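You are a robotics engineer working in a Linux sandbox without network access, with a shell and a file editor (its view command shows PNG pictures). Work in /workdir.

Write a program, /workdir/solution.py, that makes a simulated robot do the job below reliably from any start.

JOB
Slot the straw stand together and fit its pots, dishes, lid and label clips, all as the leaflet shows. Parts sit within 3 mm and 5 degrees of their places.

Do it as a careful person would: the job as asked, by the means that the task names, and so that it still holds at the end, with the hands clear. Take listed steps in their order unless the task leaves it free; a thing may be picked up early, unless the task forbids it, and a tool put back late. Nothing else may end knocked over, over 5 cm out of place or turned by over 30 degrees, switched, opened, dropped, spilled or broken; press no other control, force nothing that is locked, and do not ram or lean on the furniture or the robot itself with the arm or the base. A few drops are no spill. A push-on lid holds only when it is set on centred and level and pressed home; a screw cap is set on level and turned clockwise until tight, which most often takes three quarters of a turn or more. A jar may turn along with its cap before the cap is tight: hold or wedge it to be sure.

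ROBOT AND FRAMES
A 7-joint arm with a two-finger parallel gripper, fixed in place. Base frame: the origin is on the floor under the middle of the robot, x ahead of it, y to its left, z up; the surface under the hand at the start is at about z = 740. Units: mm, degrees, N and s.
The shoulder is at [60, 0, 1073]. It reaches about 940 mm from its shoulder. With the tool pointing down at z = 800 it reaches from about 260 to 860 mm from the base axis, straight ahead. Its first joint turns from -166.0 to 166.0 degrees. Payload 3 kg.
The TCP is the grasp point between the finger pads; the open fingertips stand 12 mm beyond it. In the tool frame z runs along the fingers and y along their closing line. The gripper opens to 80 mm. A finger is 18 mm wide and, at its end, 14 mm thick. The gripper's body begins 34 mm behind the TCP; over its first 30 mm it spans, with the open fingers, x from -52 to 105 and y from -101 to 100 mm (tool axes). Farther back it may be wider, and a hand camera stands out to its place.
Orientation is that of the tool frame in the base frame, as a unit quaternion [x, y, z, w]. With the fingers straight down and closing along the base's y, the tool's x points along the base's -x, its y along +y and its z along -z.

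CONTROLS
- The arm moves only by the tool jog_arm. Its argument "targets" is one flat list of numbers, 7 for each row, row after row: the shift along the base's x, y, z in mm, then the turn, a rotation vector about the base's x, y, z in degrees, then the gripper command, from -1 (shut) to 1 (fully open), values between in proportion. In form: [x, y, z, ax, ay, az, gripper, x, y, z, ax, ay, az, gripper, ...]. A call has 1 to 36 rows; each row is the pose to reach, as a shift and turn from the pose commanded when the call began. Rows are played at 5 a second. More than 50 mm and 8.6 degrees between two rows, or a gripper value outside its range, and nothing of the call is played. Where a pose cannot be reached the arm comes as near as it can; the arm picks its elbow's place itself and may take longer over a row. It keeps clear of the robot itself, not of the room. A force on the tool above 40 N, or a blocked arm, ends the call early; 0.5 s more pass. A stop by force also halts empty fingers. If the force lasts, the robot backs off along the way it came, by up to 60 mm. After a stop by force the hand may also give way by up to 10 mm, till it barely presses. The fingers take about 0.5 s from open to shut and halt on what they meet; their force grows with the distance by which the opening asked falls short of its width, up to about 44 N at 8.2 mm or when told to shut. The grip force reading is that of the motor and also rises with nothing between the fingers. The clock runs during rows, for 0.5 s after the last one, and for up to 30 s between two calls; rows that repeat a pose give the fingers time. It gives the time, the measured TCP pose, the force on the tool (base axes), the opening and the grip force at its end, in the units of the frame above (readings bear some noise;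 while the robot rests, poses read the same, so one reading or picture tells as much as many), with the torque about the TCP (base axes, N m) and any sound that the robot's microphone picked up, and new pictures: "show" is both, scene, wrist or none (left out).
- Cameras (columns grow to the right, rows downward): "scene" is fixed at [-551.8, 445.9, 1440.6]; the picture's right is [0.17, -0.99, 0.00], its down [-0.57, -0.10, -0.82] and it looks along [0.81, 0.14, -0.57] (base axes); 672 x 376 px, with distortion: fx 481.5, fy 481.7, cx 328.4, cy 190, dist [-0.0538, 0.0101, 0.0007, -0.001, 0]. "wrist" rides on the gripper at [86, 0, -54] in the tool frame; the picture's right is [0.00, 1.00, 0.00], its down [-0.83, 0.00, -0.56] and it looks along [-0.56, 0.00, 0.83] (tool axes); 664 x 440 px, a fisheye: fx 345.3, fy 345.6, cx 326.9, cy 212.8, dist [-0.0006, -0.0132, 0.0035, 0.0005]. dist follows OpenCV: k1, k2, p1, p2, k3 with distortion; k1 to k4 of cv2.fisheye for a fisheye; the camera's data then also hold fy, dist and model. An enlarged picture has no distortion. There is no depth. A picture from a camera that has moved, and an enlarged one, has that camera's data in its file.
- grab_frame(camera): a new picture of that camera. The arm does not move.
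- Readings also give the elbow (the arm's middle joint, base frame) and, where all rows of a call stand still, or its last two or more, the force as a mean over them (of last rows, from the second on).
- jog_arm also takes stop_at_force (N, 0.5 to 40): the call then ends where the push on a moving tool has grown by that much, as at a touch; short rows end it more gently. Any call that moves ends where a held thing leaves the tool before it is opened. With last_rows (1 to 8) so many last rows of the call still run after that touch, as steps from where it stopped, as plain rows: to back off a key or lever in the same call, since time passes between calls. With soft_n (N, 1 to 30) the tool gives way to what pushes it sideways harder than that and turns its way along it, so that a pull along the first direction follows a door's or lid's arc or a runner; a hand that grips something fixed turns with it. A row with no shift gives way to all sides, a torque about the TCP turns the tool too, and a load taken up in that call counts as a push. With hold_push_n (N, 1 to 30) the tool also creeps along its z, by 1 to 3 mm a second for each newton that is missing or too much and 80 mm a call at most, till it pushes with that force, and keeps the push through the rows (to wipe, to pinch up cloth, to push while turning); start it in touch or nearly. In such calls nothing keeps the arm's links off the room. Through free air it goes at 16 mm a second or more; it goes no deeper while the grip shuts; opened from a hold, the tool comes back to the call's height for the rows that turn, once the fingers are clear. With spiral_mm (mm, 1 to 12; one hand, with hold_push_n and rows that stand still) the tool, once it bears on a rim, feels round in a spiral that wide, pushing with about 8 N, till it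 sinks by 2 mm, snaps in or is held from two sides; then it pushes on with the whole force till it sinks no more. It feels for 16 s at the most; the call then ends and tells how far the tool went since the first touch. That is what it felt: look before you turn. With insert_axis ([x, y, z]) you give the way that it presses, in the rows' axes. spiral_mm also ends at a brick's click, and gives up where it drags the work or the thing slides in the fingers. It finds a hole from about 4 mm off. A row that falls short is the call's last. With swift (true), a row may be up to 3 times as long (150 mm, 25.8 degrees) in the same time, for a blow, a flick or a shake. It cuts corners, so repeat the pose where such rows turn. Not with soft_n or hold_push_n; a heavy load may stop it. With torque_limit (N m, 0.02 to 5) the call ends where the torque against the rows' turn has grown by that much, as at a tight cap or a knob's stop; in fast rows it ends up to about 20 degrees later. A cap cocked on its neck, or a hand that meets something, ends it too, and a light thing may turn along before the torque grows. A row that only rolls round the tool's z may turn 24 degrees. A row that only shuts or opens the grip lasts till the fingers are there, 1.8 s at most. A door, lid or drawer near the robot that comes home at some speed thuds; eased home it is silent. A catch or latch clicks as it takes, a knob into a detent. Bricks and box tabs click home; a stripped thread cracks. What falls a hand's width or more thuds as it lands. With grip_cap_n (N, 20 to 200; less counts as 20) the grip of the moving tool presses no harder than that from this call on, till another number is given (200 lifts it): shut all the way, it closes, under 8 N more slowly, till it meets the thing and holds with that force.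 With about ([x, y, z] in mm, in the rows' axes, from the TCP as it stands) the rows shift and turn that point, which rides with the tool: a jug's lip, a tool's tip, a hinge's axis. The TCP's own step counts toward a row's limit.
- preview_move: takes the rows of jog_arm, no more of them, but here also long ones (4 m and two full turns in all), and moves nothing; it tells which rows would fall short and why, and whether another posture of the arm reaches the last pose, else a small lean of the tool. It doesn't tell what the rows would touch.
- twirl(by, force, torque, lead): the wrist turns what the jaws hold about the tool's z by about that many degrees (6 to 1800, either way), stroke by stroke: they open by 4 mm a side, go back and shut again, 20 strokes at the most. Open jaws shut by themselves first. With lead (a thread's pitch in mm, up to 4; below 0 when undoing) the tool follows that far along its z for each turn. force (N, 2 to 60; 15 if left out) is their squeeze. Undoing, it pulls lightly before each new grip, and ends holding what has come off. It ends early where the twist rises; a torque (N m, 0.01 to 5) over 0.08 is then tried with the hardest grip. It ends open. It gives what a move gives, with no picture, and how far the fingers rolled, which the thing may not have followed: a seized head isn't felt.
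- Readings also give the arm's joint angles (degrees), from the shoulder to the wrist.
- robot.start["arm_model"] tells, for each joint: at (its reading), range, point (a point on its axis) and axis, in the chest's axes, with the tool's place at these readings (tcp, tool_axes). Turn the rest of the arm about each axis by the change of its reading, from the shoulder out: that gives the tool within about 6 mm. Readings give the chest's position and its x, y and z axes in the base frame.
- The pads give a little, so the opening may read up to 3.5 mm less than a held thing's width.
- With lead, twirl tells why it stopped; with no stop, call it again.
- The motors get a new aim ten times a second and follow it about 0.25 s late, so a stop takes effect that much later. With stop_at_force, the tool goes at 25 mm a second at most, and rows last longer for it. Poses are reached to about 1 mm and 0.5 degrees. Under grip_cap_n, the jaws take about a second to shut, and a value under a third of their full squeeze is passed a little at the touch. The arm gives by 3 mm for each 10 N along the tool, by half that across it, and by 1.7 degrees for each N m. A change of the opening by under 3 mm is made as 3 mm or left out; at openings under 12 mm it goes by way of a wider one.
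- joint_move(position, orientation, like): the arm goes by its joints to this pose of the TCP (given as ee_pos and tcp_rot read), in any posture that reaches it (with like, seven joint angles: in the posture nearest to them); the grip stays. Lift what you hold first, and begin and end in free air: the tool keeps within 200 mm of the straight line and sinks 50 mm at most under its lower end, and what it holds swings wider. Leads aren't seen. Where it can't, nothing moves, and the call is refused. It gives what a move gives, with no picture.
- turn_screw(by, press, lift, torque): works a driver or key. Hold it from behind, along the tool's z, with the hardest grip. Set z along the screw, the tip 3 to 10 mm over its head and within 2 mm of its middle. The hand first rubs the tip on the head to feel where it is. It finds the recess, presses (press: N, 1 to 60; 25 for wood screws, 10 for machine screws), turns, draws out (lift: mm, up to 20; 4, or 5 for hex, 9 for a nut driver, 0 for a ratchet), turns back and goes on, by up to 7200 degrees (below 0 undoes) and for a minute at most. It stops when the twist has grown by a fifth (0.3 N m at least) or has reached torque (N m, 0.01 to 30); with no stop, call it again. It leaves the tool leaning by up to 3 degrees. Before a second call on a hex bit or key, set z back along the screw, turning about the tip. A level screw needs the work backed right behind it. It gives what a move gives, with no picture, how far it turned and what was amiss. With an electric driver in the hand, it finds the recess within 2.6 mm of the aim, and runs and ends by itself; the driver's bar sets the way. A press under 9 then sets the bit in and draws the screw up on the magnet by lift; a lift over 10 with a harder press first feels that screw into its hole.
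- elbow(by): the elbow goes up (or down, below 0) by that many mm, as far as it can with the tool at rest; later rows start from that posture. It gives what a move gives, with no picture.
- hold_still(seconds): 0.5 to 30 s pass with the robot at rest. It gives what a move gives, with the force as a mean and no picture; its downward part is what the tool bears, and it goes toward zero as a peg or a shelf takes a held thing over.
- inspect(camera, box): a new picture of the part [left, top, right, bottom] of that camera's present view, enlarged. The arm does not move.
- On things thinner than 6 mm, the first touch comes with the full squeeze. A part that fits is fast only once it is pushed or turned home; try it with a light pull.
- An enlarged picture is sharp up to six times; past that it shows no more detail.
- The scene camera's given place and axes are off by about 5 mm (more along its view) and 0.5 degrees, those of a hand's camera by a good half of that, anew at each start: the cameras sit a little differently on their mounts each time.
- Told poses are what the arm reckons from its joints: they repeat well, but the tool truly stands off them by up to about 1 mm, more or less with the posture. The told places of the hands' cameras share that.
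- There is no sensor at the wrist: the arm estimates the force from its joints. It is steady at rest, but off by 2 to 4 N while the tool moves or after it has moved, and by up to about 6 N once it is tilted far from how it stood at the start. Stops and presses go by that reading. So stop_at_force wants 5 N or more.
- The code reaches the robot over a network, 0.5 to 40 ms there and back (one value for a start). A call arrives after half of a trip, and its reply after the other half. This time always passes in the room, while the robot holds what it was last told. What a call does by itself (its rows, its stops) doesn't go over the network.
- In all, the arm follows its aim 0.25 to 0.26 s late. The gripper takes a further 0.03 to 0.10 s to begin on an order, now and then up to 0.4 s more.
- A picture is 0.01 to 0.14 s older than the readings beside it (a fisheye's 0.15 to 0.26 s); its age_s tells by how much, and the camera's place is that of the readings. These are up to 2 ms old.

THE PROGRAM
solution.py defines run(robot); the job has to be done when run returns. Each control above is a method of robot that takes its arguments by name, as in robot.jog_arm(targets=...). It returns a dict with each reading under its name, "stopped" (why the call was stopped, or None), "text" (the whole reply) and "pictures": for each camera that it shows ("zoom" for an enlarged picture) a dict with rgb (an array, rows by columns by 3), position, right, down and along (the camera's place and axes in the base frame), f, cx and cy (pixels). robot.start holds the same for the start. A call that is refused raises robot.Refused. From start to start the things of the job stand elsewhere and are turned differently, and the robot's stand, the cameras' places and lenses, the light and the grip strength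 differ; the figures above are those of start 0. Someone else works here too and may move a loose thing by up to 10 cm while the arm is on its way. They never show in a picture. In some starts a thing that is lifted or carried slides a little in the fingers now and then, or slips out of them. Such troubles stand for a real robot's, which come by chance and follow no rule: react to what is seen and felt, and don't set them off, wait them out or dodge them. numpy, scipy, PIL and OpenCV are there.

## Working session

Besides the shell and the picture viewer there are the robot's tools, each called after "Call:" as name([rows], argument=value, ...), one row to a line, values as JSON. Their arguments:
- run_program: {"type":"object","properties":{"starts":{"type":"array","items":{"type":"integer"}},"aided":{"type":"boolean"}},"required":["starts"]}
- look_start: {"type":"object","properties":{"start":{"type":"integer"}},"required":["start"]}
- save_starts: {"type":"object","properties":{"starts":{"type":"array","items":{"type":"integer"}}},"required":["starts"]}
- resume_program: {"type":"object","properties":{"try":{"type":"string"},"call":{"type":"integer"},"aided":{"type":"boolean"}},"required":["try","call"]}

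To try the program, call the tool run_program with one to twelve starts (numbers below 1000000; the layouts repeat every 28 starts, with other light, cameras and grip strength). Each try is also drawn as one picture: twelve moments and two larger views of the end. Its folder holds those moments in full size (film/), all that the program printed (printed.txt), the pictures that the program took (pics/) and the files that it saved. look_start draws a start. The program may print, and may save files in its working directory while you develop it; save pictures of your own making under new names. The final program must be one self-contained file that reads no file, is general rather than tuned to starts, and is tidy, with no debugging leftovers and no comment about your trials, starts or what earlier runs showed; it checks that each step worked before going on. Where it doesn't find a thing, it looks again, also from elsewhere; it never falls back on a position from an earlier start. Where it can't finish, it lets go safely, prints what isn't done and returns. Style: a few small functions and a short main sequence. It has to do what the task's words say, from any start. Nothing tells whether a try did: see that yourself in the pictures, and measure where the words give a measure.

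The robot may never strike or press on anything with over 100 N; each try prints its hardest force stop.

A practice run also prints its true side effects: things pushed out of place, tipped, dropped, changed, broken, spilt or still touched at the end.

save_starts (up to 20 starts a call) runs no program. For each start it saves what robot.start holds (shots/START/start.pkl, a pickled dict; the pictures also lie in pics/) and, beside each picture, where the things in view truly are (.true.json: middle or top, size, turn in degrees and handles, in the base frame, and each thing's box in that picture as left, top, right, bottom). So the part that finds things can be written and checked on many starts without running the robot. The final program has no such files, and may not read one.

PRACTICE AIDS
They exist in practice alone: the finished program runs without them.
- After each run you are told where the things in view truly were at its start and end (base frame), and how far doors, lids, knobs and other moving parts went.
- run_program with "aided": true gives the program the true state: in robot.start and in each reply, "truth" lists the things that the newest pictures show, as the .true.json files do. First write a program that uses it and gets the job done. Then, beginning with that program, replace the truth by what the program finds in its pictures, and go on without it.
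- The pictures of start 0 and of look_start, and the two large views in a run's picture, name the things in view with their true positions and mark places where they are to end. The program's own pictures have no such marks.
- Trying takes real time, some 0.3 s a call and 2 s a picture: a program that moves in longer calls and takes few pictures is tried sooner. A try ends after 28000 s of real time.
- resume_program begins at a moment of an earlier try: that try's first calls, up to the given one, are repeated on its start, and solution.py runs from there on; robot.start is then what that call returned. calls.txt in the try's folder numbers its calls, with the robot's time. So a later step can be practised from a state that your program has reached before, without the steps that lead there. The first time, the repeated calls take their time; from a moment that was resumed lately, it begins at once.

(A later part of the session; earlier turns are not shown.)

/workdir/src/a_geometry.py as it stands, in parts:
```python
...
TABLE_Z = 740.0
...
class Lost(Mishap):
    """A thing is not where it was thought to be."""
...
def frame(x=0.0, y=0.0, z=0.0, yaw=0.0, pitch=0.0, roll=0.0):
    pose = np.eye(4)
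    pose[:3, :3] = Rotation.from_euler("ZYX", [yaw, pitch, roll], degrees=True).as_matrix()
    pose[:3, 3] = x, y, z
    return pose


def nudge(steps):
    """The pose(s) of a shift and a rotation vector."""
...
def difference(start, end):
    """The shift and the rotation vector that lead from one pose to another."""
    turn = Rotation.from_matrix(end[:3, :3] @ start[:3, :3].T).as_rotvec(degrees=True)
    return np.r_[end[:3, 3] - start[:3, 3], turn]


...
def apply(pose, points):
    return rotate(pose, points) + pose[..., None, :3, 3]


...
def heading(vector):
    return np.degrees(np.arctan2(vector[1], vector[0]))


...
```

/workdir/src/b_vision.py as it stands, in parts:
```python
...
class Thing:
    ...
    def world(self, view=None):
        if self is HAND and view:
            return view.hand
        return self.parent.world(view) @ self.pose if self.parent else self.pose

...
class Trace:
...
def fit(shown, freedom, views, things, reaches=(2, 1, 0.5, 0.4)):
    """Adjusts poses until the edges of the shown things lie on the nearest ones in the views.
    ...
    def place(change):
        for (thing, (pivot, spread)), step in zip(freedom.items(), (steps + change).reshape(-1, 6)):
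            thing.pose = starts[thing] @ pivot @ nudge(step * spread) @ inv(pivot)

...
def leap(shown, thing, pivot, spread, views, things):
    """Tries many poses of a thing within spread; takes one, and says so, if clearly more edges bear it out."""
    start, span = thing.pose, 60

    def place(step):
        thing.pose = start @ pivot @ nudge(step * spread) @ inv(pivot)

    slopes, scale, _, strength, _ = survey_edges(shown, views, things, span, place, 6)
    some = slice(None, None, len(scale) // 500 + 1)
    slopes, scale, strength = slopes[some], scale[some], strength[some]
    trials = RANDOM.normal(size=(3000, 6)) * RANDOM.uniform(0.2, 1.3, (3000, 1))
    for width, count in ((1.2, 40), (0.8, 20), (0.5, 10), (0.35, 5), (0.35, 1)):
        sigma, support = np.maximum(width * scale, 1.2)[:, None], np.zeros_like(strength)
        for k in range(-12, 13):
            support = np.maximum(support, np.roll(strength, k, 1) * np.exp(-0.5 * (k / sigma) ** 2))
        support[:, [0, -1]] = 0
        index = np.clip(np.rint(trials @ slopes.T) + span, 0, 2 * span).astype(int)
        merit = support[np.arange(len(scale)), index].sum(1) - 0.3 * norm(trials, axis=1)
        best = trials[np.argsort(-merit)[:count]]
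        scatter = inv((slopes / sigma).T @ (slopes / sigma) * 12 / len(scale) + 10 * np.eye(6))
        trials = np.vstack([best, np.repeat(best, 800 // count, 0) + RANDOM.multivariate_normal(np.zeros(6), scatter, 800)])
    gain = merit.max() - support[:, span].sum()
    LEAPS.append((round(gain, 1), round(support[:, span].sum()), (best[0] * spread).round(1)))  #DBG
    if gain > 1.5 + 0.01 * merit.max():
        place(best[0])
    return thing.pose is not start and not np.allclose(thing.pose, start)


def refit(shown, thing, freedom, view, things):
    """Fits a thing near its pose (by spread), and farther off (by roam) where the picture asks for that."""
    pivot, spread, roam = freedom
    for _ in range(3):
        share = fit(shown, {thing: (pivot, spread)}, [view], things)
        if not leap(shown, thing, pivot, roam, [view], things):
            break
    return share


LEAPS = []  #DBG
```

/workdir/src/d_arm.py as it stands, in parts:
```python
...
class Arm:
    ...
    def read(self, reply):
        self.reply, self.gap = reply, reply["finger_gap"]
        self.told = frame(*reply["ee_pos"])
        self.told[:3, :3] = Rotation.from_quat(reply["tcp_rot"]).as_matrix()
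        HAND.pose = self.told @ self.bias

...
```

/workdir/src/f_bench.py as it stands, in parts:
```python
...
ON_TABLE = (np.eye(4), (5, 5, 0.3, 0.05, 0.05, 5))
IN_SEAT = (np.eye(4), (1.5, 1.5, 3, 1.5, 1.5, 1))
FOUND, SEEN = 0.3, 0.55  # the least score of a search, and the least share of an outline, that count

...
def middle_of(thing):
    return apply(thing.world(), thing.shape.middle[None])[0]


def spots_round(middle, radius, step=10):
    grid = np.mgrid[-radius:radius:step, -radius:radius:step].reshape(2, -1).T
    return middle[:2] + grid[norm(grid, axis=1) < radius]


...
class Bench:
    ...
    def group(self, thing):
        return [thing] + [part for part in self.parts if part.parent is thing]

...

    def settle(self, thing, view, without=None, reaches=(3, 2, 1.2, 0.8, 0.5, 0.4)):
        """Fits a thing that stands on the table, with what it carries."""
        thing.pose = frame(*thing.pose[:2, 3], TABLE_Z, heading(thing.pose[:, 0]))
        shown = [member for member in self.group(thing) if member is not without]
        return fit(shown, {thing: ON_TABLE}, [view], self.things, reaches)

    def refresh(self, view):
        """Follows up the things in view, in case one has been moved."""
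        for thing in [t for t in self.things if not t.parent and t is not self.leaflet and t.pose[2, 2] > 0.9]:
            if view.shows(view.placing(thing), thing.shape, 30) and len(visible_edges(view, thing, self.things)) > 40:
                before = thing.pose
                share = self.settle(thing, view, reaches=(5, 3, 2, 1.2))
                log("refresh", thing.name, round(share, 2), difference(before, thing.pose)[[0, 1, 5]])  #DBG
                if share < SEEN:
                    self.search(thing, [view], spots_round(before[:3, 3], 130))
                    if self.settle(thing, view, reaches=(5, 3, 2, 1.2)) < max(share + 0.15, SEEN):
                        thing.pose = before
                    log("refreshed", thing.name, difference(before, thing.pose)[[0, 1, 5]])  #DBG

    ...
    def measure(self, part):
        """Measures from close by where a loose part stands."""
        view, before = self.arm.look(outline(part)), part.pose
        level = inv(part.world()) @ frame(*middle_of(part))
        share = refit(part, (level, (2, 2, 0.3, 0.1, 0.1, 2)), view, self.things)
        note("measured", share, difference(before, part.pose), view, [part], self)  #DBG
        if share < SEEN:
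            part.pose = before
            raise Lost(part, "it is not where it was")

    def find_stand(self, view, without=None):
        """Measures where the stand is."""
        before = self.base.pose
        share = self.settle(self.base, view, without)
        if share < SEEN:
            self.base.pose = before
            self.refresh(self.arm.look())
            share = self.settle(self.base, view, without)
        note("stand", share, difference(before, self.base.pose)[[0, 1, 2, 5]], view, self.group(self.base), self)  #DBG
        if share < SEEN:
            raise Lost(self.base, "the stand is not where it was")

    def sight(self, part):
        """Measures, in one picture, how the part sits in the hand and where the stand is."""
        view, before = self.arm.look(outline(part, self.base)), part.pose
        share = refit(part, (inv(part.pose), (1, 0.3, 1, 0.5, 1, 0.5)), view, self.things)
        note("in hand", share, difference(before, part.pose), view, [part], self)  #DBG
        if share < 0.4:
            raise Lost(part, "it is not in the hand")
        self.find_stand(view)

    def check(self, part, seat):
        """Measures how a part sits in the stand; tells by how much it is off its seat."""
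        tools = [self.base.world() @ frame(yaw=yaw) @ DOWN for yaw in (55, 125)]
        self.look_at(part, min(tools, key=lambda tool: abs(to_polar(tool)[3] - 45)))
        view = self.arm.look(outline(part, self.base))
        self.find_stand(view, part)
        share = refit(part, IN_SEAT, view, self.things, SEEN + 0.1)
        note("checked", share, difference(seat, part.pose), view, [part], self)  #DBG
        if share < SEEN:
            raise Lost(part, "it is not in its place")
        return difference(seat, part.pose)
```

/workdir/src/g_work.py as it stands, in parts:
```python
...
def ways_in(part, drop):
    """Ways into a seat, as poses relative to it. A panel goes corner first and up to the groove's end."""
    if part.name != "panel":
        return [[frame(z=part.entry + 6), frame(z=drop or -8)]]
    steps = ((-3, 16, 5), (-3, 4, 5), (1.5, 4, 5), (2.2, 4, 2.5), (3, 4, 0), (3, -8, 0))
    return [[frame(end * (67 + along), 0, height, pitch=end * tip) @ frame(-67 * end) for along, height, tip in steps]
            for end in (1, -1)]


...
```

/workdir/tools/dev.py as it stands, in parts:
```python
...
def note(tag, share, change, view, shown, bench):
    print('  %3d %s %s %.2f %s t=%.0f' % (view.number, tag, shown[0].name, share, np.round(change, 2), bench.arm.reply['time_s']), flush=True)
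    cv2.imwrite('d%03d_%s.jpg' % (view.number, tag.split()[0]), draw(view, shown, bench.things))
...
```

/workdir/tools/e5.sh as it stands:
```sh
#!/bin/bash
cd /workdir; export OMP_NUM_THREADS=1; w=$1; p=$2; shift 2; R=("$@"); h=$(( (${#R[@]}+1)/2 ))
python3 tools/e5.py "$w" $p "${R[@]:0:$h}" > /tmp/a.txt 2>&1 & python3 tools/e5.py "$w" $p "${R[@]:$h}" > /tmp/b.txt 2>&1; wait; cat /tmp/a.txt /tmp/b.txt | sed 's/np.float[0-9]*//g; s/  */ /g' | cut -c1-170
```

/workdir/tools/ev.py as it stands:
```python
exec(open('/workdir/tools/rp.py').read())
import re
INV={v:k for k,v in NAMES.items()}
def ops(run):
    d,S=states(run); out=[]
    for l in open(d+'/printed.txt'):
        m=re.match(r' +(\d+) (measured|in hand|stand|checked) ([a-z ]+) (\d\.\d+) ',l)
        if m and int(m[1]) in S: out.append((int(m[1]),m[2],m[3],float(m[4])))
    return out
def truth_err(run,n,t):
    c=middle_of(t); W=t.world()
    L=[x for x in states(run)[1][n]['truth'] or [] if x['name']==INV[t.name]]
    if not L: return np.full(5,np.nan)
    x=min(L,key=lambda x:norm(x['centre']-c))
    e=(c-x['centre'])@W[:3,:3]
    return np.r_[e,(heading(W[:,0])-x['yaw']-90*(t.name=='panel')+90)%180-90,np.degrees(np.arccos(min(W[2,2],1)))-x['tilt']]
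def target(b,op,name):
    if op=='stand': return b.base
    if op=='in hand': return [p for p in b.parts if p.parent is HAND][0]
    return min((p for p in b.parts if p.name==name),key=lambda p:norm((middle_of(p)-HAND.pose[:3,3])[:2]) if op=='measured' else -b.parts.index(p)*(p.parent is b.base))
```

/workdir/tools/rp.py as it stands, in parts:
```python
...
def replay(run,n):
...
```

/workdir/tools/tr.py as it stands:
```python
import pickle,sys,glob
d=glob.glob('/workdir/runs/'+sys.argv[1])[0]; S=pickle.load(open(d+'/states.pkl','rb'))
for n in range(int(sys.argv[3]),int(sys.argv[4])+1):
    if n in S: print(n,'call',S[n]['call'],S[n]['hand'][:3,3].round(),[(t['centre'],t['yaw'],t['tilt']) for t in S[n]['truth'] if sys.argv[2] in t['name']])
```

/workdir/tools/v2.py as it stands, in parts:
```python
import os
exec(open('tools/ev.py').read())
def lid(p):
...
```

```bash
cd /workdir; sed -n '/== panel/,/== tall/p' runs/013_start1/printed.txt | grep -v "TRUTH\|refresh" | cut -c1-175 | head -48; echo;  sed -n '/== panel/,/== tall/p' runs/013_start7/printed.txt | grep -v "TRUTH\|refresh" | cut -c1-175 | head -40
```

```text
     == panel True 0.0 8 0.0 [18.  0. 73.] 0 [782.  66. 821. 180.  -0.   0.] [672.  42. 821. 185.  -0.  -0.]
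   14 measured panel 0.99 [-0.7  -0.81  0.1   0.02  0.01  0.03] t=108
       gripped F [-0.2, 1.0, 1.4] gap 8.0 j [56, 65, 19, 56, -19, 62, -173] 
   15 in hand panel 1.00 [-0.04  0.23 -0.14 -0.15  0.12  0.37] t=118
   15 stand base 0.99 [3.04 2.13 0.13 0.08] t=118
   16 in hand panel 0.99 [-0.03  0.03  0.   -0.02  0.02  0.01] t=122
   16 stand base 1.00 [0.19 0.17 0.54 0.06] t=122
       lowered [-1.87 -1.7  -0.73 -0.05  0.19  0.45] F [0.1, -3.2, 2.7] gap 8.0 j [32, 41, 10, 98, -10, 42, -180] stopped in row 19:
   17 stand base 1.00 [-1.69 -1.98 -0.34  0.63] t=136
   17 checked panel 0.99 [-0.03 -0.16 -0.23  0.    0.04  0.24] t=136
     == panel True 0.0 8 0.0 [18.  0. 73.] 0 [784.  63. 821. 184.  -0.   0.] [667.  49. 821. 179.  -0.  -0.]
   19 measured panel 1.00 [-0.29 -0.25  0.04  0.03  0.03  0.09] t=147
       gripped F [2.2, 0.6, 3.3] gap 7.7 j [53, 65, 18, 55, -18, 62, -178] 
   20 in hand panel 1.00 [-0.15 -0.01  0.04  0.06  0.05  0.34] t=157
   20 stand base 0.96 [-0.6   0.37 -0.08  0.09] t=157
   21 in hand panel 0.95 [-0.03 -0.04 -0.04  0.06  0.01 -0.04] t=160
   21 stand base 0.98 [ 0.42 -0.16  0.21 -0.06] t=160
       lowered [-2.23 -1.56  3.44  0.21  0.27  0.27] F [-2.6, -0.4, 3.5] gap 8.0 j [38, 40, 12, 100, -12, 42, -172] stopped in row 18:
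   22 in hand panel 0.84 [-1.09 -0.49 -0.38  0.4  -0.5  -0.02] t=168
   22 stand base 0.99 [-1.58 -1.02 -0.1   0.82] t=168
   23 in hand panel 0.91 [-0.16 -0.   -0.44  0.   -0.01  0.02] t=170
   23 stand base 0.98 [0.27 0.13 0.28 0.01] t=170
       lowered [-1.92 -1.79  4.13 -0.14  0.2  -0.64] F [-2.0, 1.3, 1.6] gap 8.0 j [38, 39, 13, 101, -13, 41, -171] stopped in row 18:
   24 in hand panel 0.89 [ 0.31 -0.25  0.61  0.2  -0.01 -0.06] t=178
   24 stand base 0.98 [-0.18 -0.39 -0.03  0.11] t=178
       lowered [-2.21 -1.78  3.37  0.09  0.22 -0.12] F [-0.6, -1.4, 2.6] gap 8.0 j [37, 39, 13, 101, -14, 41, -171] stopped in row 18:
   25 in hand panel 0.94 [-0.25  0.1   0.09 -0.08 -0.06  0.04] t=185
   25 stand base 0.98 [ 0.63 -0.1  -0.19  0.34] t=185
       lowered [-1.71 -1.46  3.11  0.34  0.19 -0.55] F [0.4, 0.2, 1.4] gap 8.0 j [36, 39, 14, 101, -14, 41, -171] stopped in row 18:
panel: it does not go in
       set down [-22.9  -23.82  20.23   0.22  -0.09   0.01] F [-0.2, 0.0, 1.0] gap 8.0 j [44, 79, 14, 26, -15, 75, -179] 
     == panel True 0.7 8 10.0 [18.  0. 73.] 0 [807.  48. 813. 182.  -0.  10.] [664.  49. 821. 180.  -0.  10.]
   27 measured panel 0.78 [-4.92 -6.33  2.67 -0.06  0.12  0.15] t=204
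       gripped F [-0.6, 1.8, 0.9] gap 8.0 j [37, 62, 16, 64, -18, 46, -175] 
   28 in hand panel 1.00 [-5.21  0.39 -8.16  0.23 -8.47 -0.37] t=213
   28 stand base 0.95 [ 0.2   0.14  0.14 -0.04] t=213
   29 in hand panel 1.00 [ 0.    0.01 -0.13 -0.   -0.06 -0.  ] t=216
   29 stand base 1.00 [-0.07  0.05  0.21 -0.  ] t=216
       lowered [-1.65 -2.03 -0.4   0.19 -0.14  0.43] F [-0.9, 0.2, 1.1] gap 8.0 j [35, 37, 12, 114, -27, 12, -161] stopped in row 20:
   30 stand base 0.99 [-1.12 -1.41 -0.33  0.73] t=231
   30 checked panel 0.98 [-0.18 -0.24 -0.11 -0.07  0.08 -0.12] t=231
     == panel True 4.3 8 -5.0 [-26.   0.  61.] 0 [745.  58. 809.   9.  -0.  -5.] [641.  34. 809.  16.   0.  -5.]
   32 measured panel 1.00 [-0.24  0.61  0.04 -0.    0.   -0.01] t=238
       gripped F [0.5, -1.8, 0.5] gap 8.0 j [60, 52, -2, 80, 4, 43, -11] 
   33 in hand panel 1.00 [-0.41  0.06 -0.17  0.11 -0.12 -0.11] t=248
   33 stand base 0.99 [-0.52  0.05 -0.11  0.15] t=248
   34 in hand panel 0.96 [ 0.05 -0.05  0.11  0.07  0.06 -0.12] t=251
   34 stand base 0.93 [-0.12 -0.21  0.21  0.01] t=251

     == panel True 3.0 8 0.0 [12.  0. 73.] 0 [642.  58. 821. -11.  -0.   0.] [650.  33. 821.  16.  -0.  -0.]
   14 measured panel 1.00 [ 0.54  0.54  0.05 -0.    0.    0.05] t=99
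       gripped F [0.9, -0.8, 0.8] gap 8.0 j [69, 37, -12, 106, 11, 39, 4] 
   15 in hand panel 1.00 [ 0.03  0.01 -0.17  0.22  0.02 -0.12] t=109
   15 stand base 0.99 [-1.37  0.31 -0.14  0.04] t=109
   16 in hand panel 1.00 [ 0.04  0.1  -0.04 -0.03 -0.   -0.11] t=112
   16 stand base 0.91 [-0.37 -0.01  0.76 -0.08] t=112
       lowered [-1.81 -2.32 -0.46  0.21 -0.13 -0.  ] F [0.5, -0.9, 1.4] gap 8.0 j [48, 38, -16, 104, 16, 40, -26] stopped in row 20:
   17 stand base 0.90 [-1.67 -2.2  -0.4   0.1 ] t=123
   17 checked panel 0.98 [ 0.03 -0.27 -0.12 -0.07 -0.13  0.02] t=123
     == panel True 0.0 8 0.0 [18.  0. 73.] 0 [641.  54. 821. 174.  -0.   0.] [636.  40. 821. 189.   0.  -0.]
   19 measured panel 1.00 [-0.59 -0.56  0.07  0.02 -0.    0.1 ] t=132
       gripped F [1.2, -0.8, 0.6] gap 7.7 j [43, 37, 11, 106, -10, 38, -168] 
   20 in hand panel 0.99 [-0.11 -0.03 -0.17  0.08  0.09  0.54] t=141
   20 stand base 0.84 [-0.42 -0.33  0.56  0.11] t=141
   21 in hand panel 0.91 [-0.04 -0.02  0.15  0.05  0.04 -0.05] t=144
   21 stand base 0.93 [ 0.01 -0.35 -0.05 -0.04] t=144
       lowered [-1.19 -1.63  4.92 -0.17  0.52 -0.19] F [-0.4, -1.0, -0.5] gap 8.0 j [33, 35, 8, 107, -7, 39, -185] stopped in row 18:
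   22 in hand panel 0.82 [-0.34  0.07 -0.31 -0.04  0.13 -0.02] t=152
   22 stand base 0.91 [ 0.24 -0.28 -0.    0.29] t=152
       lowered [-1.77 -1.62  3.63 -0.11 -0.01 -0.2 ] F [0.8, -1.8, 0.5] gap 8.0 j [32, 35, 8, 108, -8, 38, -184] stopped in row 18:
   23 in hand panel 0.89 [-2.42 -0.01 -1.38  0.03 -1.3  -0.01] t=159
   23 stand base 0.99 [-0.44 -0.29  0.04  0.21] t=159
   24 in hand panel 0.81 [ 0.05 -0.03 -0.08  0.04 -0.04 -0.01] t=161
   24 stand base 0.91 [ 0.22  0.21  0.09 -0.1 ] t=161
       lowered [-1.96 -1.6   3.46 -0.1  -0.    0.02] F [-1.2, -1.4, 2.1] gap 8.0 j [32, 35, 9, 108, -9, 36, -184] stopped in row 17:
   25 in hand panel 0.86 [ 0.   -0.13  0.02  0.13  0.09 -0.01] t=169
   25 stand base 0.98 [-1.44 -2.57 -0.01  1.  ] t=169
   26 in hand panel 0.89 [-0.13  0.21  0.05 -0.13 -0.03 -0.04] t=171
   26 stand base 0.99 [-0.15  0.3   0.05 -0.01] t=171
       lowered [-1.34 -1.87  3.    0.43 -0.21  0.4 ] F [-0.9, -2.2, 1.4] gap 8.0 j [30, 34, 10, 110, -10, 35, -185] stopped in row 18:
panel: it does not go in
       set down [-10.42  -7.72  14.48  -0.2   -0.16  -0.11] F [1.2, -2.1, 0.4] gap 8.0 j [35, 80, 10, 24, -10, 75, -192] 
     == panel True 3.8 8 -5.0 [12.  0. 73.] 0 [801.  37. 813.  13.  -0.  -5.] [625.  40. 821.  10.   0.  -5.]
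   28 measured panel 1.00 [-0.01  0.65  0.03 -0.   -0.01 -0.06] t=197
       gripped F [-0.2, -1.7, 0.9] gap 8.0 j [42, 66, -10, 54, 12, 56, -18] 
   29 in hand panel 1.00 [-0.19 -0.04  0.07 -0.03 -0.07  0.02] t=206
   29 stand base 0.98 [-0.91 -1.97 -0.01  1.06] t=206
   30 in hand panel 1.00 [ 0.09 -0.04 -0.08 -0.02  0.05  0.02] t=210
   30 stand base 0.82 [ 1.55  0.67 -0.26  0.13] t=210
```

```bash
cd /workdir; python3 - <<'E'
s=open('src/b_vision.py').read()
s=s.replace("if gain > 1.5 + 0.01 * merit.max():\n        place(best[0])\n    return thing.pose is not start and not np.allclose(thing.pose, start)",
"better = gain > 1.5 + 0.025 * merit.max()\n    place(best[0] * better)\n    return better")
s=s.replace('''def refit(shown, thing, freedom, view, things):
    """Fits a thing near its pose (by spread), and farther off (by roam) where the picture asks for that."""
    pivot, spread, roam = freedom
''','''def refit(shown, thing, pivot, play, view, things):
    """Fits a thing near its pose, and farther off where the picture asks for that."""
    spread, roam = play
''')
open('src/b_vision.py','w').write(s)

s=open('src/f_bench.py').read()
s=s.replace('''IN_SEAT = (np.eye(4), (1.5, 1.5, 3, 1.5, 1.5, 1))
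''','''# How far a thing may be off its believed pose, as a rule and at the most:
STANDING = (2, 2, 0.3, 0.05, 0.05, 2), (5, 5, 0.1, 0.01, 0.01, 3)
HELD = (1, 0.4, 1, 0.5, 1, 0.5), (5, 0.7, 5, 0.5, 6, 0.5)
SEATED = (1.5, 1.5, 2, 1.5, 1.5, 1), (2, 2, 8, 2, 3, 1)
''')
old=s[s.index("    def settle(self"):s.index("    def refresh(self")]
s=s.replace(old,'''    def settle(self, thing, views):
        """Roughly fits a thing that lies on the table, with what it carries."""
        return fit(self.group(thing), {thing: (level(thing), (5, 5, 0.1, 0.05, 0.05, 5))}, views, self.things, (5, 3, 2, 1.2))

''')
s=s.replace("self.settle(thing, view, reaches=(5, 3, 2, 1.2))","self.settle(thing, [view])")
s=s.replace('''def spots_round(''','''def level(thing):
    """A level frame at the thing's middle, in the thing's own frame."""
    return inv(thing.world()) @ frame(*middle_of(thing))


def spots_round(''')
s=s.replace('''        level = inv(part.world()) @ frame(*middle_of(part))
        share = refit(part, (level, (2, 2, 0.3, 0.1, 0.1, 2)), view, self.things)
''','''        share = refit([part], part, level(part), STANDING, view, self.things)
''')
old=s[s.index("    def find_stand(self"):s.index("    def sight(self")]
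s=s.replace(old,'''    def find_stand(self, view, without=None):
        """Measures where the stand is."""
        before = self.base.pose
        self.base.pose = frame(*before[:2, 3], TABLE_Z, heading(before[:, 0]))
        shown = [member for member in self.group(self.base) if member is not without]
        share = refit(shown, self.base, np.eye(4), STANDING, view, self.things)
        note("stand", share, difference(before, self.base.pose)[[0, 1, 2, 5]], view, self.group(self.base), self)  #DBG
        if share < SEEN:
            self.base.pose = before
            raise Lost(self.base, "the stand is not where it was")

''')
s=s.replace("refit(part, (inv(part.pose), (1, 0.3, 1, 0.5, 1, 0.5)), view, self.things)","refit([part], part, inv(part.pose), HELD, view, self.things)")
s=s.replace("refit(part, IN_SEAT, view, self.things, SEEN + 0.1)","refit([part], part, np.eye(4), SEATED, view, self.things)")
open('src/f_bench.py','w').write(s)

s=open('src/g_work.py').read()
s=s.replace("steps = ((-3, 16, 5), (-3, 4, 5), (1.5, 4, 5), (2.2, 4, 2.5), (3, 4, 0), (3, -8, 0))","steps = ((-2.5, 16, 4.3), (-2.5, 1.5, 4.3), (1.7, 1.5, 4.3), (2.1, 1.5, 2), (2.1, 1.5, 0), (2.1, -8, 0))")
open('src/g_work.py','w').write(s)
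E
cat > tools/e5.py <<'E'
exec(open('tools/ev.py').read())
FR={'stand':lambda t:(np.eye(4),STANDING),'in hand':lambda t:(inv(t.pose),HELD),'measured':lambda t:(level(t),STANDING),'checked':lambda t:(np.eye(4),SEATED)}
which=sys.argv[1].split(','); pert=float(sys.argv[2]); rng=np.random.default_rng(0); N=bad=0; t0=time.time(); offs={}
for run in sys.argv[3:]:
    O=ops(run); checked={n:name for n,op,name,_ in O if op=='checked'}
    for n,op,name,sh in O:
        if op not in which: continue
        b,v=replay(run,n); t=target(b,op,name); shown=[t]
        if op in('stand','checked'):
            w=target(b,'checked',checked[n]) if n in checked else None
            b.base.pose=frame(*b.base.pose[:2,3],TABLE_Z,heading(b.base.pose[:,0]))
            grp=[x for x in b.group(b.base) if x is not w]
            if op=='stand': shown=grp
            else:
                refit(grp,b.base,*FR['stand'](b.base),v,b.things)
                seat=min((t.seat@f for f in t.flips),key=lambda s:norm(difference(s,t.pose))); t.pose=seat
        fr=FR[op](t); e0=truth_err(run,n,t)
        if pert:
            refit(shown,t,*fr,v,b.things); ref=t.world(); t.pose=t.pose@fr[0]@nudge(rng.uniform(-1,1,6)*fr[1][1]*pert)@inv(fr[0]); e0=truth_err(run,n,t)
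        LEAPS.clear(); s=refit(shown,t,*fr,v,b.things); e=truth_err(run,n,t); N+=1
        if op=='checked' and not pert: offs.setdefault(name,[]).append([s,*difference(seat,t.pose)])
        if pert: e=np.r_[norm(apply(ref,t.shape.corners)-apply(t.world(),t.shape.corners),axis=1).max(),0,0,0,0]
        if abs(e[:3]).max()>1.9 or abs(e[3:]).max()>1.6 or s<.65:
            bad+=1; print(run[4:],n,op,t.name,'%.2f'%s,e0.round(1),'->',e.round(1),[l[:2] for l in np.array(LEAPS,object).tolist()])
for k,v in offs.items(): v=np.array(v); print(k,len(v),'share',v[:,0].min().round(2),'max',abs(v[:,1:]).max(0).round(1),'z',v[:,3].round(1))
print(N,'fits',bad,'bad','%.2f s each'%((time.time()-t0)/N))
E
tools/e5.sh "checked" 0 013_start{1,7,3,9,10,15};  tools/e5.sh "checked,stand,in hand,measured" 1.2 013_start{7,9,10,15} | awk '{print}' | cut -c1-130 | tail -70
```

```text
start1 50 checked low board 0.93 [ 0.2 -0.1 0. 0.4 0. ] -> [0.3 0.5 0.4 0.5 3.4] [[(2.6), 112]]
panel 6 share 0.98 max [0.3 0.4 0.6 0.1 0.1 0.3] z [-0.5 -0.3 -0.1 -0.4 -0.6 -0.1]
tall board 2 share 0.98 max [0.3 0.4 0.7 0.2 0.1 0. ] z [-0.4 -0.7]
medium board 2 share 0.99 max [0.1 0.4 0.7 0.2 0.2 0.1] z [-0.7 -0.5]
low board 2 share 0.93 max [0.1 1.7 0.4 3.3 0.1 0.1] z [ 0.4 -0.4]
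green pot 2 share 0.93 max [1. 0.6 0.5 0.6 0.1 0.3] z [0.2 0.5]
yellow pot 2 share 0.96 max [0.4 0.3 0.5 0.5 0.4 0.3] z [0.4 0.5]
dish 3 share 0.96 max [0.6 0.6 0.4 0.4 0.2 0.3] z [-0.4 -0. 0.1]
lid 1 share 0.94 max [0.3 0.8 1.4 0.7 0.8 0.2] z [-1.4]
green clip 1 share 0.99 max [1.2 0.4 0.3 0.8 0.2 0.1] z [-0.3]
yellow clip 1 share 0.96 max [2.5 0.8 0.8 0.8 0.1 0. ] z [0.8]
22 fits 1 bad 0.22 s each
panel 9 share 0.96 max [0.5 0.4 0.8 0.4 0.4 0.5] z [-0.5 -0.5 -0.1 -0.8 -0.5 -0.7 -0.6 -0.1 -0.5]
tall board 3 share 0.93 max [0.5 0.9 0.9 0.4 0.2 0.1] z [-0.9 -0.4 -0.1]
medium board 3 share 0.91 max [0.5 0.6 0.6 0.8 0.2 0.2] z [-0.3 0.5 -0.6]
low board 3 share 0.87 max [0.5 0.8 0.5 1.6 0.2 0.1] z [-0.2 0.4 -0.5]
green pot 3 share 0.94 max [0.4 1.1 0.4 0.8 0.5 0.6] z [-0.4 0.3 0.4]
yellow pot 3 share 1.0 max [0.3 1.3 0.5 0.6 0.2 0.3] z [0.2 0.5 0.4]
dish 6 share 0.92 max [0.6 1.2 0.5 0.5 0.4 0.9] z [-0.4 -0.4 -0.5 -0.3 -0.1 0. ]
lid 3 share 0.92 max [1.1 1.5 0.6 0.6 0.7 0.3] z [-0.6 -0.3 -0.5]
green clip 3 share 0.97 max [1.1 0.9 0.5 1.2 0.5 0.1] z [ 0. -0.5 0.4]
yellow clip 3 share 0.99 max [0.9 0.7 1. 0.6 0.3 0.3] z [ 1. -0. 0.7]
39 fits 0 bad 0.22 s each
start7 20 in hand panel 0.96 [-3.4 -0.2 -5.2 -0.1 5.5] -> [3.6 0. 0. 0. 0. ] [[(16.0), 46], [(0.0), 72]]
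start7 29 in hand panel 1.00 [-6.3 1. -0.6 0.6 -5. ] -> [1.9 0. 0. 0. 0. ] [[(13.2), 46], [(-0.3), 72]]
start7 30 in hand panel 1.00 [ 8.2 0.8 4.1 -0.1 3.5] -> [2.1 0. 0. 0. 0. ] [[(5.7), 48], [(6.2), 57], [(0.1), 68]]
start7 36 in hand panel 0.99 [-0.1 0.7 -5.6 -0.5 0.1] -> [5.1 0. 0. 0. 0. ] [[(3.4), 60], [(1.7), 65]]
start7 40 in hand tall board 0.98 [ 4.9 -0.3 3. 0.1 0.3] -> [2. 0. 0. 0. 0.] [[(23.5), 46], [(1.0), 67]]
start7 44 measured medium board 0.95 [-2.1 4.8 -0.4 3.2 0. ] -> [9. 0. 0. 0. 0.] [[(49.1), 24], [(63.8), 6], [(0.2), 81]]
start7 46 in hand medium board 1.00 [0.4 0.7 1.3 0. 0. ] -> [2. 0. 0. 0. 0.] [[(0.1), 58]]
start7 66 in hand dish 0.87 [-0. -8. 2. 1.2 5.3] -> [3.1 0. 0. 0. 0. ] [[(27.2), 27], [(0.5), 59]]
start7 73 in hand dish 0.78 [-0.6 2.3 6.1 -0.7 5.9] -> [9.8 0. 0. 0. 0. ] [[(23.8), 30], [(0.2), 54]]
start7 84 checked green clip 0.86 [ -3.5 2.1 -10. 0.1 2.5] -> [2.7 0. 0. 0. 0. ] [[(13.6), 32], [(1.3), 46]]
start9 22 checked panel 0.94 [ 3. 0.4 8.9 -0.3 3.7] -> [2. 0. 0. 0. 0.] [[(27.7), 86], [(4.3), 117]]
start9 30 in hand tall board 0.78 [-10.4 0.7 -5. -0.6 6.8] -> [10.5 0. 0. 0. 0. ] [[(26.8), 74], [(4.9), 89], [(4.3), 90]]
start9 32 in hand tall board 0.83 [ 6.8 0.9 -3.8 0.2 1.2] -> [3.1 0. 0. 0. 0. ] [[(14.3), 79], [(4.4), 97], [(2.0), 98]]
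start9 33 in hand tall board 0.82 [ 8.4 0.7 1.9 -0. 5.3] -> [5.7 0. 0. 0. 0. ] [[(7.0), 83], [(3.2), 97]]
start9 34 checked tall board 0.90 [-3.5 0.5 -4.9 0.2 3.3] -> [2.7 0. 0. 0. 0. ] [[(24.7), 106], [(3.5), 153]]
start9 38 in hand medium board 0.96 [-3.3 0.4 -0.6 -1.1 -0.3] -> [4.4 0. 0. 0. 0. ] [[(7.4), 42], [(0.9), 47]]
start9 39 checked medium board 0.92 [ 1.6 1.5 0.8 0.4 -0.2] -> [4.1 0. 0. 0. 0. ] [[(2.7), 122]]
start9 41 measured low board 0.97 [-3.7 -0.6 -0.2 -2.2 0. ] -> [4.6 0. 0. 0. 0. ] [[(1.7), 99]]
start9 44 checked low board 0.95 [-1.9 -1.3 5.2 -0.1 1.4] -> [2.8 0. 0. 0. 0. ] [[(4.9), 105], [(1.2), 112]]
start9 78 in hand yellow clip 0.98 [ 1.2 0.8 -2.7 -0.4 0.8] -> [2.2 0. 0. 0. 0. ] [[(10.9), 29], [(-0.1), 46]]
206 fits 20 bad 0.30 s each
start10 20 in hand panel 0.93 [-4.5 -1.6 -4.9 0.8 -4. ] -> [3.6 0. 0. 0. 0. ] [[(17.5), 45], [(3.2), 70]]
start10 25 in hand panel 0.89 [ 7.4 -0.4 1.8 -1.2 -3.1] -> [10.9 0. 0. 0. 0. ] [[(20.7), 20], [(2.6), 57]]
start10 34 measured medium board 0.98 [ 2.7 3.4 -0.2 -3. 0. ] -> [3. 0. 0. 0. 0.] [[(3.3), 78]]
start10 57 in hand dish 0.70 [-0.1 3.1 -4.6 -0.1 -0.3] -> [2.2 0. 0. 0. 0. ] [[(27.5), 13], [(2.4), 44]]
start10 58 checked dish 0.98 [ 3.3 1.9 -2.3 -0.4 2.2] -> [2.8 0. 0. 0. 0. ] [[(4.7), 61], [(2.0), 70]]
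start10 63 checked dish 0.43 [ 1.3 -0.2 -7.7 -0.5 0.8] -> [2.9 0. 0. 0. 0. ] [[(12.5), 26], [(0.7), 37]]
start10 80 checked yellow clip 0.91 [ 0. -0.7 2.3 -0.9 3. ] -> [2.1 0. 0. 0. 0. ] [[(3.0), 58]]
start15 15 in hand panel 0.99 [-3.4 0.7 4.3 0.6 3.8] -> [2.1 0. 0. 0. 0. ] [[(11.0), 109], [(1.2), 125]]
start15 19 in hand panel 0.98 [-7.6 0.6 -2.3 0.5 5.7] -> [6.1 0. 0. 0. 0. ] [[(28.2), 61], [(1.4), 75]]
start15 21 in hand panel 0.98 [ 3.9 0.5 -7.2 -0.1 -5. ] -> [2.4 0. 0. 0. 0. ] [[(16.8), 71], [(3.6), 85]]
start15 24 in hand panel 0.97 [ 2.6 1.6 -1.8 0.7 5.1] -> [3.6 0. 0. 0. 0. ] [[(13.3), 103], [(1.0), 121]]
start15 29 in hand panel 0.96 [-8.6 -0.1 4.1 -0.2 4.4] -> [6. 0. 0. 0. 0.] [[(23.0), 86], [(0.2), 114]]
start15 37 in hand panel 0.98 [-3.4 1.3 -4.9 0.3 3.1] -> [3.8 0. 0. 0. 0. ] [[(14.9), 105], [(3.5), 117]]
start15 42 in hand panel 0.95 [-5.3 -0.1 -0.6 0.2 5.5] -> [3.4 0. 0. 0. 0. ] [[(19.8), 102], [(1.6), 128]]
start15 52 in hand medium board 0.98 [ 3.8 0.5 -3.8 -0.2 7.1] -> [3.1 0. 0. 0. 0. ] [[(15.2), 104], [(0.4), 111]]
start15 53 in hand medium board 0.98 [ 0.4 0.3 1.7 -0.6 0.7] -> [2.2 0. 0. 0. 0. ] [[(2.5), 73]]
start15 54 checked medium board 0.90 [-0.7 -2.2 2.7 0.2 1.7] -> [3.3 0. 0. 0. 0. ] [[(3.6), 126]]
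start15 56 measured low board 0.97 [-0.4 -6.8 -0.3 0. 0. ] -> [8.1 0. 0. 0. 0. ] [[(20.5), 42], [(0.3), 104]]
start15 57 in hand low board 1.00 [ 1.9 0.2 -5.3 0.2 2.8] -> [5.7 0. 0. 0. 0. ] [[(5.2), 73], [(0.3), 78]]
start15 64 checked green pot 0.89 [ 0.8 -1.4 -8.2 -0.1 1.3] -> [4.1 0. 0. 0. 0. ] [[(40.8), 42], [(4.2), 89], [(5.1), 89]]
228 fits 20 bad 0.30 s each
```

```bash
cd /workdir; sed -n '/== green clip/,$p' runs/013_start7/printed.txt | grep -v "refresh" | cut -c1-175 | grep -v '^ *$' | head -48; python3 tools/tr.py 013_start7 "base" 90 92;  python3 tools/tr.py 013_start7 "clip" 90 92
```

```text
     == green clip True 0.0 14.6 0.0 [ 0.  0. 28.] 0 [767.  48. 768. 103.  -0.  -0.] [669.  37. 894. -76.   0.  -0.]
   TRUTH cross panel [658. 283. 798. -39.   0.] -> [593. 335. 798. -39.   0.] pic 80
   TRUTH cross panel [593. 335. 798. -39.   0.] -> [527. 388. 798. -39.   0.] pic 80
   TRUTH cross panel [527. 388. 798. -39.   0.] -> [658. 283. 798. -39.   0.] pic 80
   TRUTH sugar dish [606. 284. 781. -39.   0.] -> [542. 337. 781. -39.   0.] pic 80
   TRUTH sugar dish [542. 337. 781. -39.   0.] -> [606. 284. 781. -39.   0.] pic 80
   81 measured green clip 1.00 [-0.81 -0.24  0.14  0.    0.    0.07] t=590
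       gripped F [-0.6, -1.3, 1.1] gap 15.0 j [51, 64, -5, 62, 6, 54, -106] 
   TRUTH cross panel [658. 283. 798. -39.   0.] -> [593. 335. 798. -39.   0.] pic 81
   TRUTH cross panel [593. 335. 798. -39.   0.] -> [527. 388. 798. -39.   0.] pic 81
   TRUTH cross panel [527. 388. 798. -39.   0.] -> [658. 283. 798. -39.   0.] pic 81
   TRUTH sugar dish [606. 284. 781. -39.   0.] -> [542. 337. 781. -39.   0.] pic 81
   TRUTH sugar dish [542. 337. 781. -39.   0.] -> [606. 284. 781. -39.   0.] pic 81
   82 in hand green clip 1.00 [ 0.7   0.06 -0.72  0.07  0.41 -0.24] t=605
   82 stand base 0.85 [ 0.   -0.6  -0.2  -0.05] t=605
   TRUTH cross panel [658. 283. 798. -39.   0.] -> [593. 335. 798. -39.   0.] pic 82
   TRUTH cross panel [593. 335. 798. -39.   0.] -> [527. 388. 798. -39.   0.] pic 82
   TRUTH cross panel [527. 388. 798. -39.   0.] -> [658. 283. 798. -39.   0.] pic 82
   TRUTH sugar dish [606. 284. 781. -39.   0.] -> [542. 337. 781. -39.   0.] pic 82
   TRUTH sugar dish [542. 337. 781. -39.   0.] -> [606. 284. 781. -39.   0.] pic 82
   83 in hand green clip 0.97 [ 0.38  0.01 -0.34  0.02  0.13 -0.14] t=607
   83 stand base 0.90 [ 0.24 -0.1  -0.09 -0.06] t=607
       lowered [ 0.96 -0.03  1.36  0.44  0.26  0.13] F [-1.6, -2.6, 2.2] gap 15.0 j [69, 39, -37, 98, 29, 52, 59] stopped in row 10:
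       pressed [ 2.16  1.57  1.46  0.47 -0.36  0.03] F [-2.7, -3.4, 29.1] gap 15.0 j [69, 40, -37, 98, 29, 52, 59] 
   TRUTH cross panel [658. 283. 798. -39.   0.] -> [592. 335. 798. -39.   0.] pic 83
   TRUTH cross panel [592. 335. 798. -39.   0.] -> [527. 388. 798. -39.   0.] pic 83
   TRUTH cross panel [527. 388. 798. -39.   0.] -> [658. 282. 798. -39.   0.] pic 83
   TRUTH sugar dish [606. 284. 781. -39.   0.] -> [542. 337. 781. -39.   0.] pic 83
   TRUTH green label clip [593. 403. 900. 141.   1.] -> [595. 402. 883. 141.   0.] pic 83
   TRUTH sugar dish [542. 337. 781. -39.   0.] -> [606. 284. 781. -39.   0.] pic 83
   84 stand base 0.77 [-0.07  0.01 -0.08 -0.07] t=622
   84 checked green clip 0.96 [ 1.1  -0.49 -0.4  -1.36 -0.28 -0.08] t=622
   TRUTH cross panel [658. 282. 798. -39.   0.] -> [592. 335. 798. -39.   0.] pic 84
   TRUTH cross panel [592. 335. 798. -39.   0.] -> [527. 388. 798. -39.   0.] pic 84
   TRUTH cross panel [527. 388. 798. -39.   0.] -> [658. 282. 798. -39.   0.] pic 84
   TRUTH sugar dish [606. 284. 781. -39.   0.] -> [542. 337. 781. -39.   0.] pic 84
   TRUTH sugar dish [542. 337. 781. -39.   0.] -> [606. 284. 781. -39.   0.] pic 84
     == yellow clip True 0.0 14.6 0.0 [ 0.  0. 28.] 0 [482.  47. 768. 123.  -0.   0.] [695.  30. 894. -69.   0.  -0.]
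   TRUTH cross panel [658. 282. 798. -39.   0.] -> [592. 335. 798. -39.   0.] pic 85
   TRUTH cross panel [592. 335. 798. -39.   0.] -> [527. 388. 798. -39.   0.] pic 85
   TRUTH cross panel [527. 388. 798. -39.   0.] -> [658. 282. 798. -39.   0.] pic 85
   TRUTH sugar dish [606. 284. 781. -39.   0.] -> [542. 337. 781. -39.   0.] pic 85
   TRUTH sugar dish [542. 337. 781. -39.   0.] -> [606. 284. 781. -39.   0.] pic 85
   86 measured yellow clip 0.96 [-0.4  -0.31  0.16  0.   -0.    0.08] t=630
       gripped F [0.2, -2.2, 0.2] gap 15.0 j [55, 26, -6, 139, 10, 16, -130] 
   TRUTH cross panel [658. 282. 798. -39.   0.] -> [592. 335. 798. -39.   0.] pic 86
   TRUTH cross panel [592. 335. 798. -39.   0.] -> [527. 388. 798. -39.   0.] pic 86
   TRUTH cross panel [527. 388. 798. -39.   0.] -> [658. 282. 798. -39.   0.] pic 86
```

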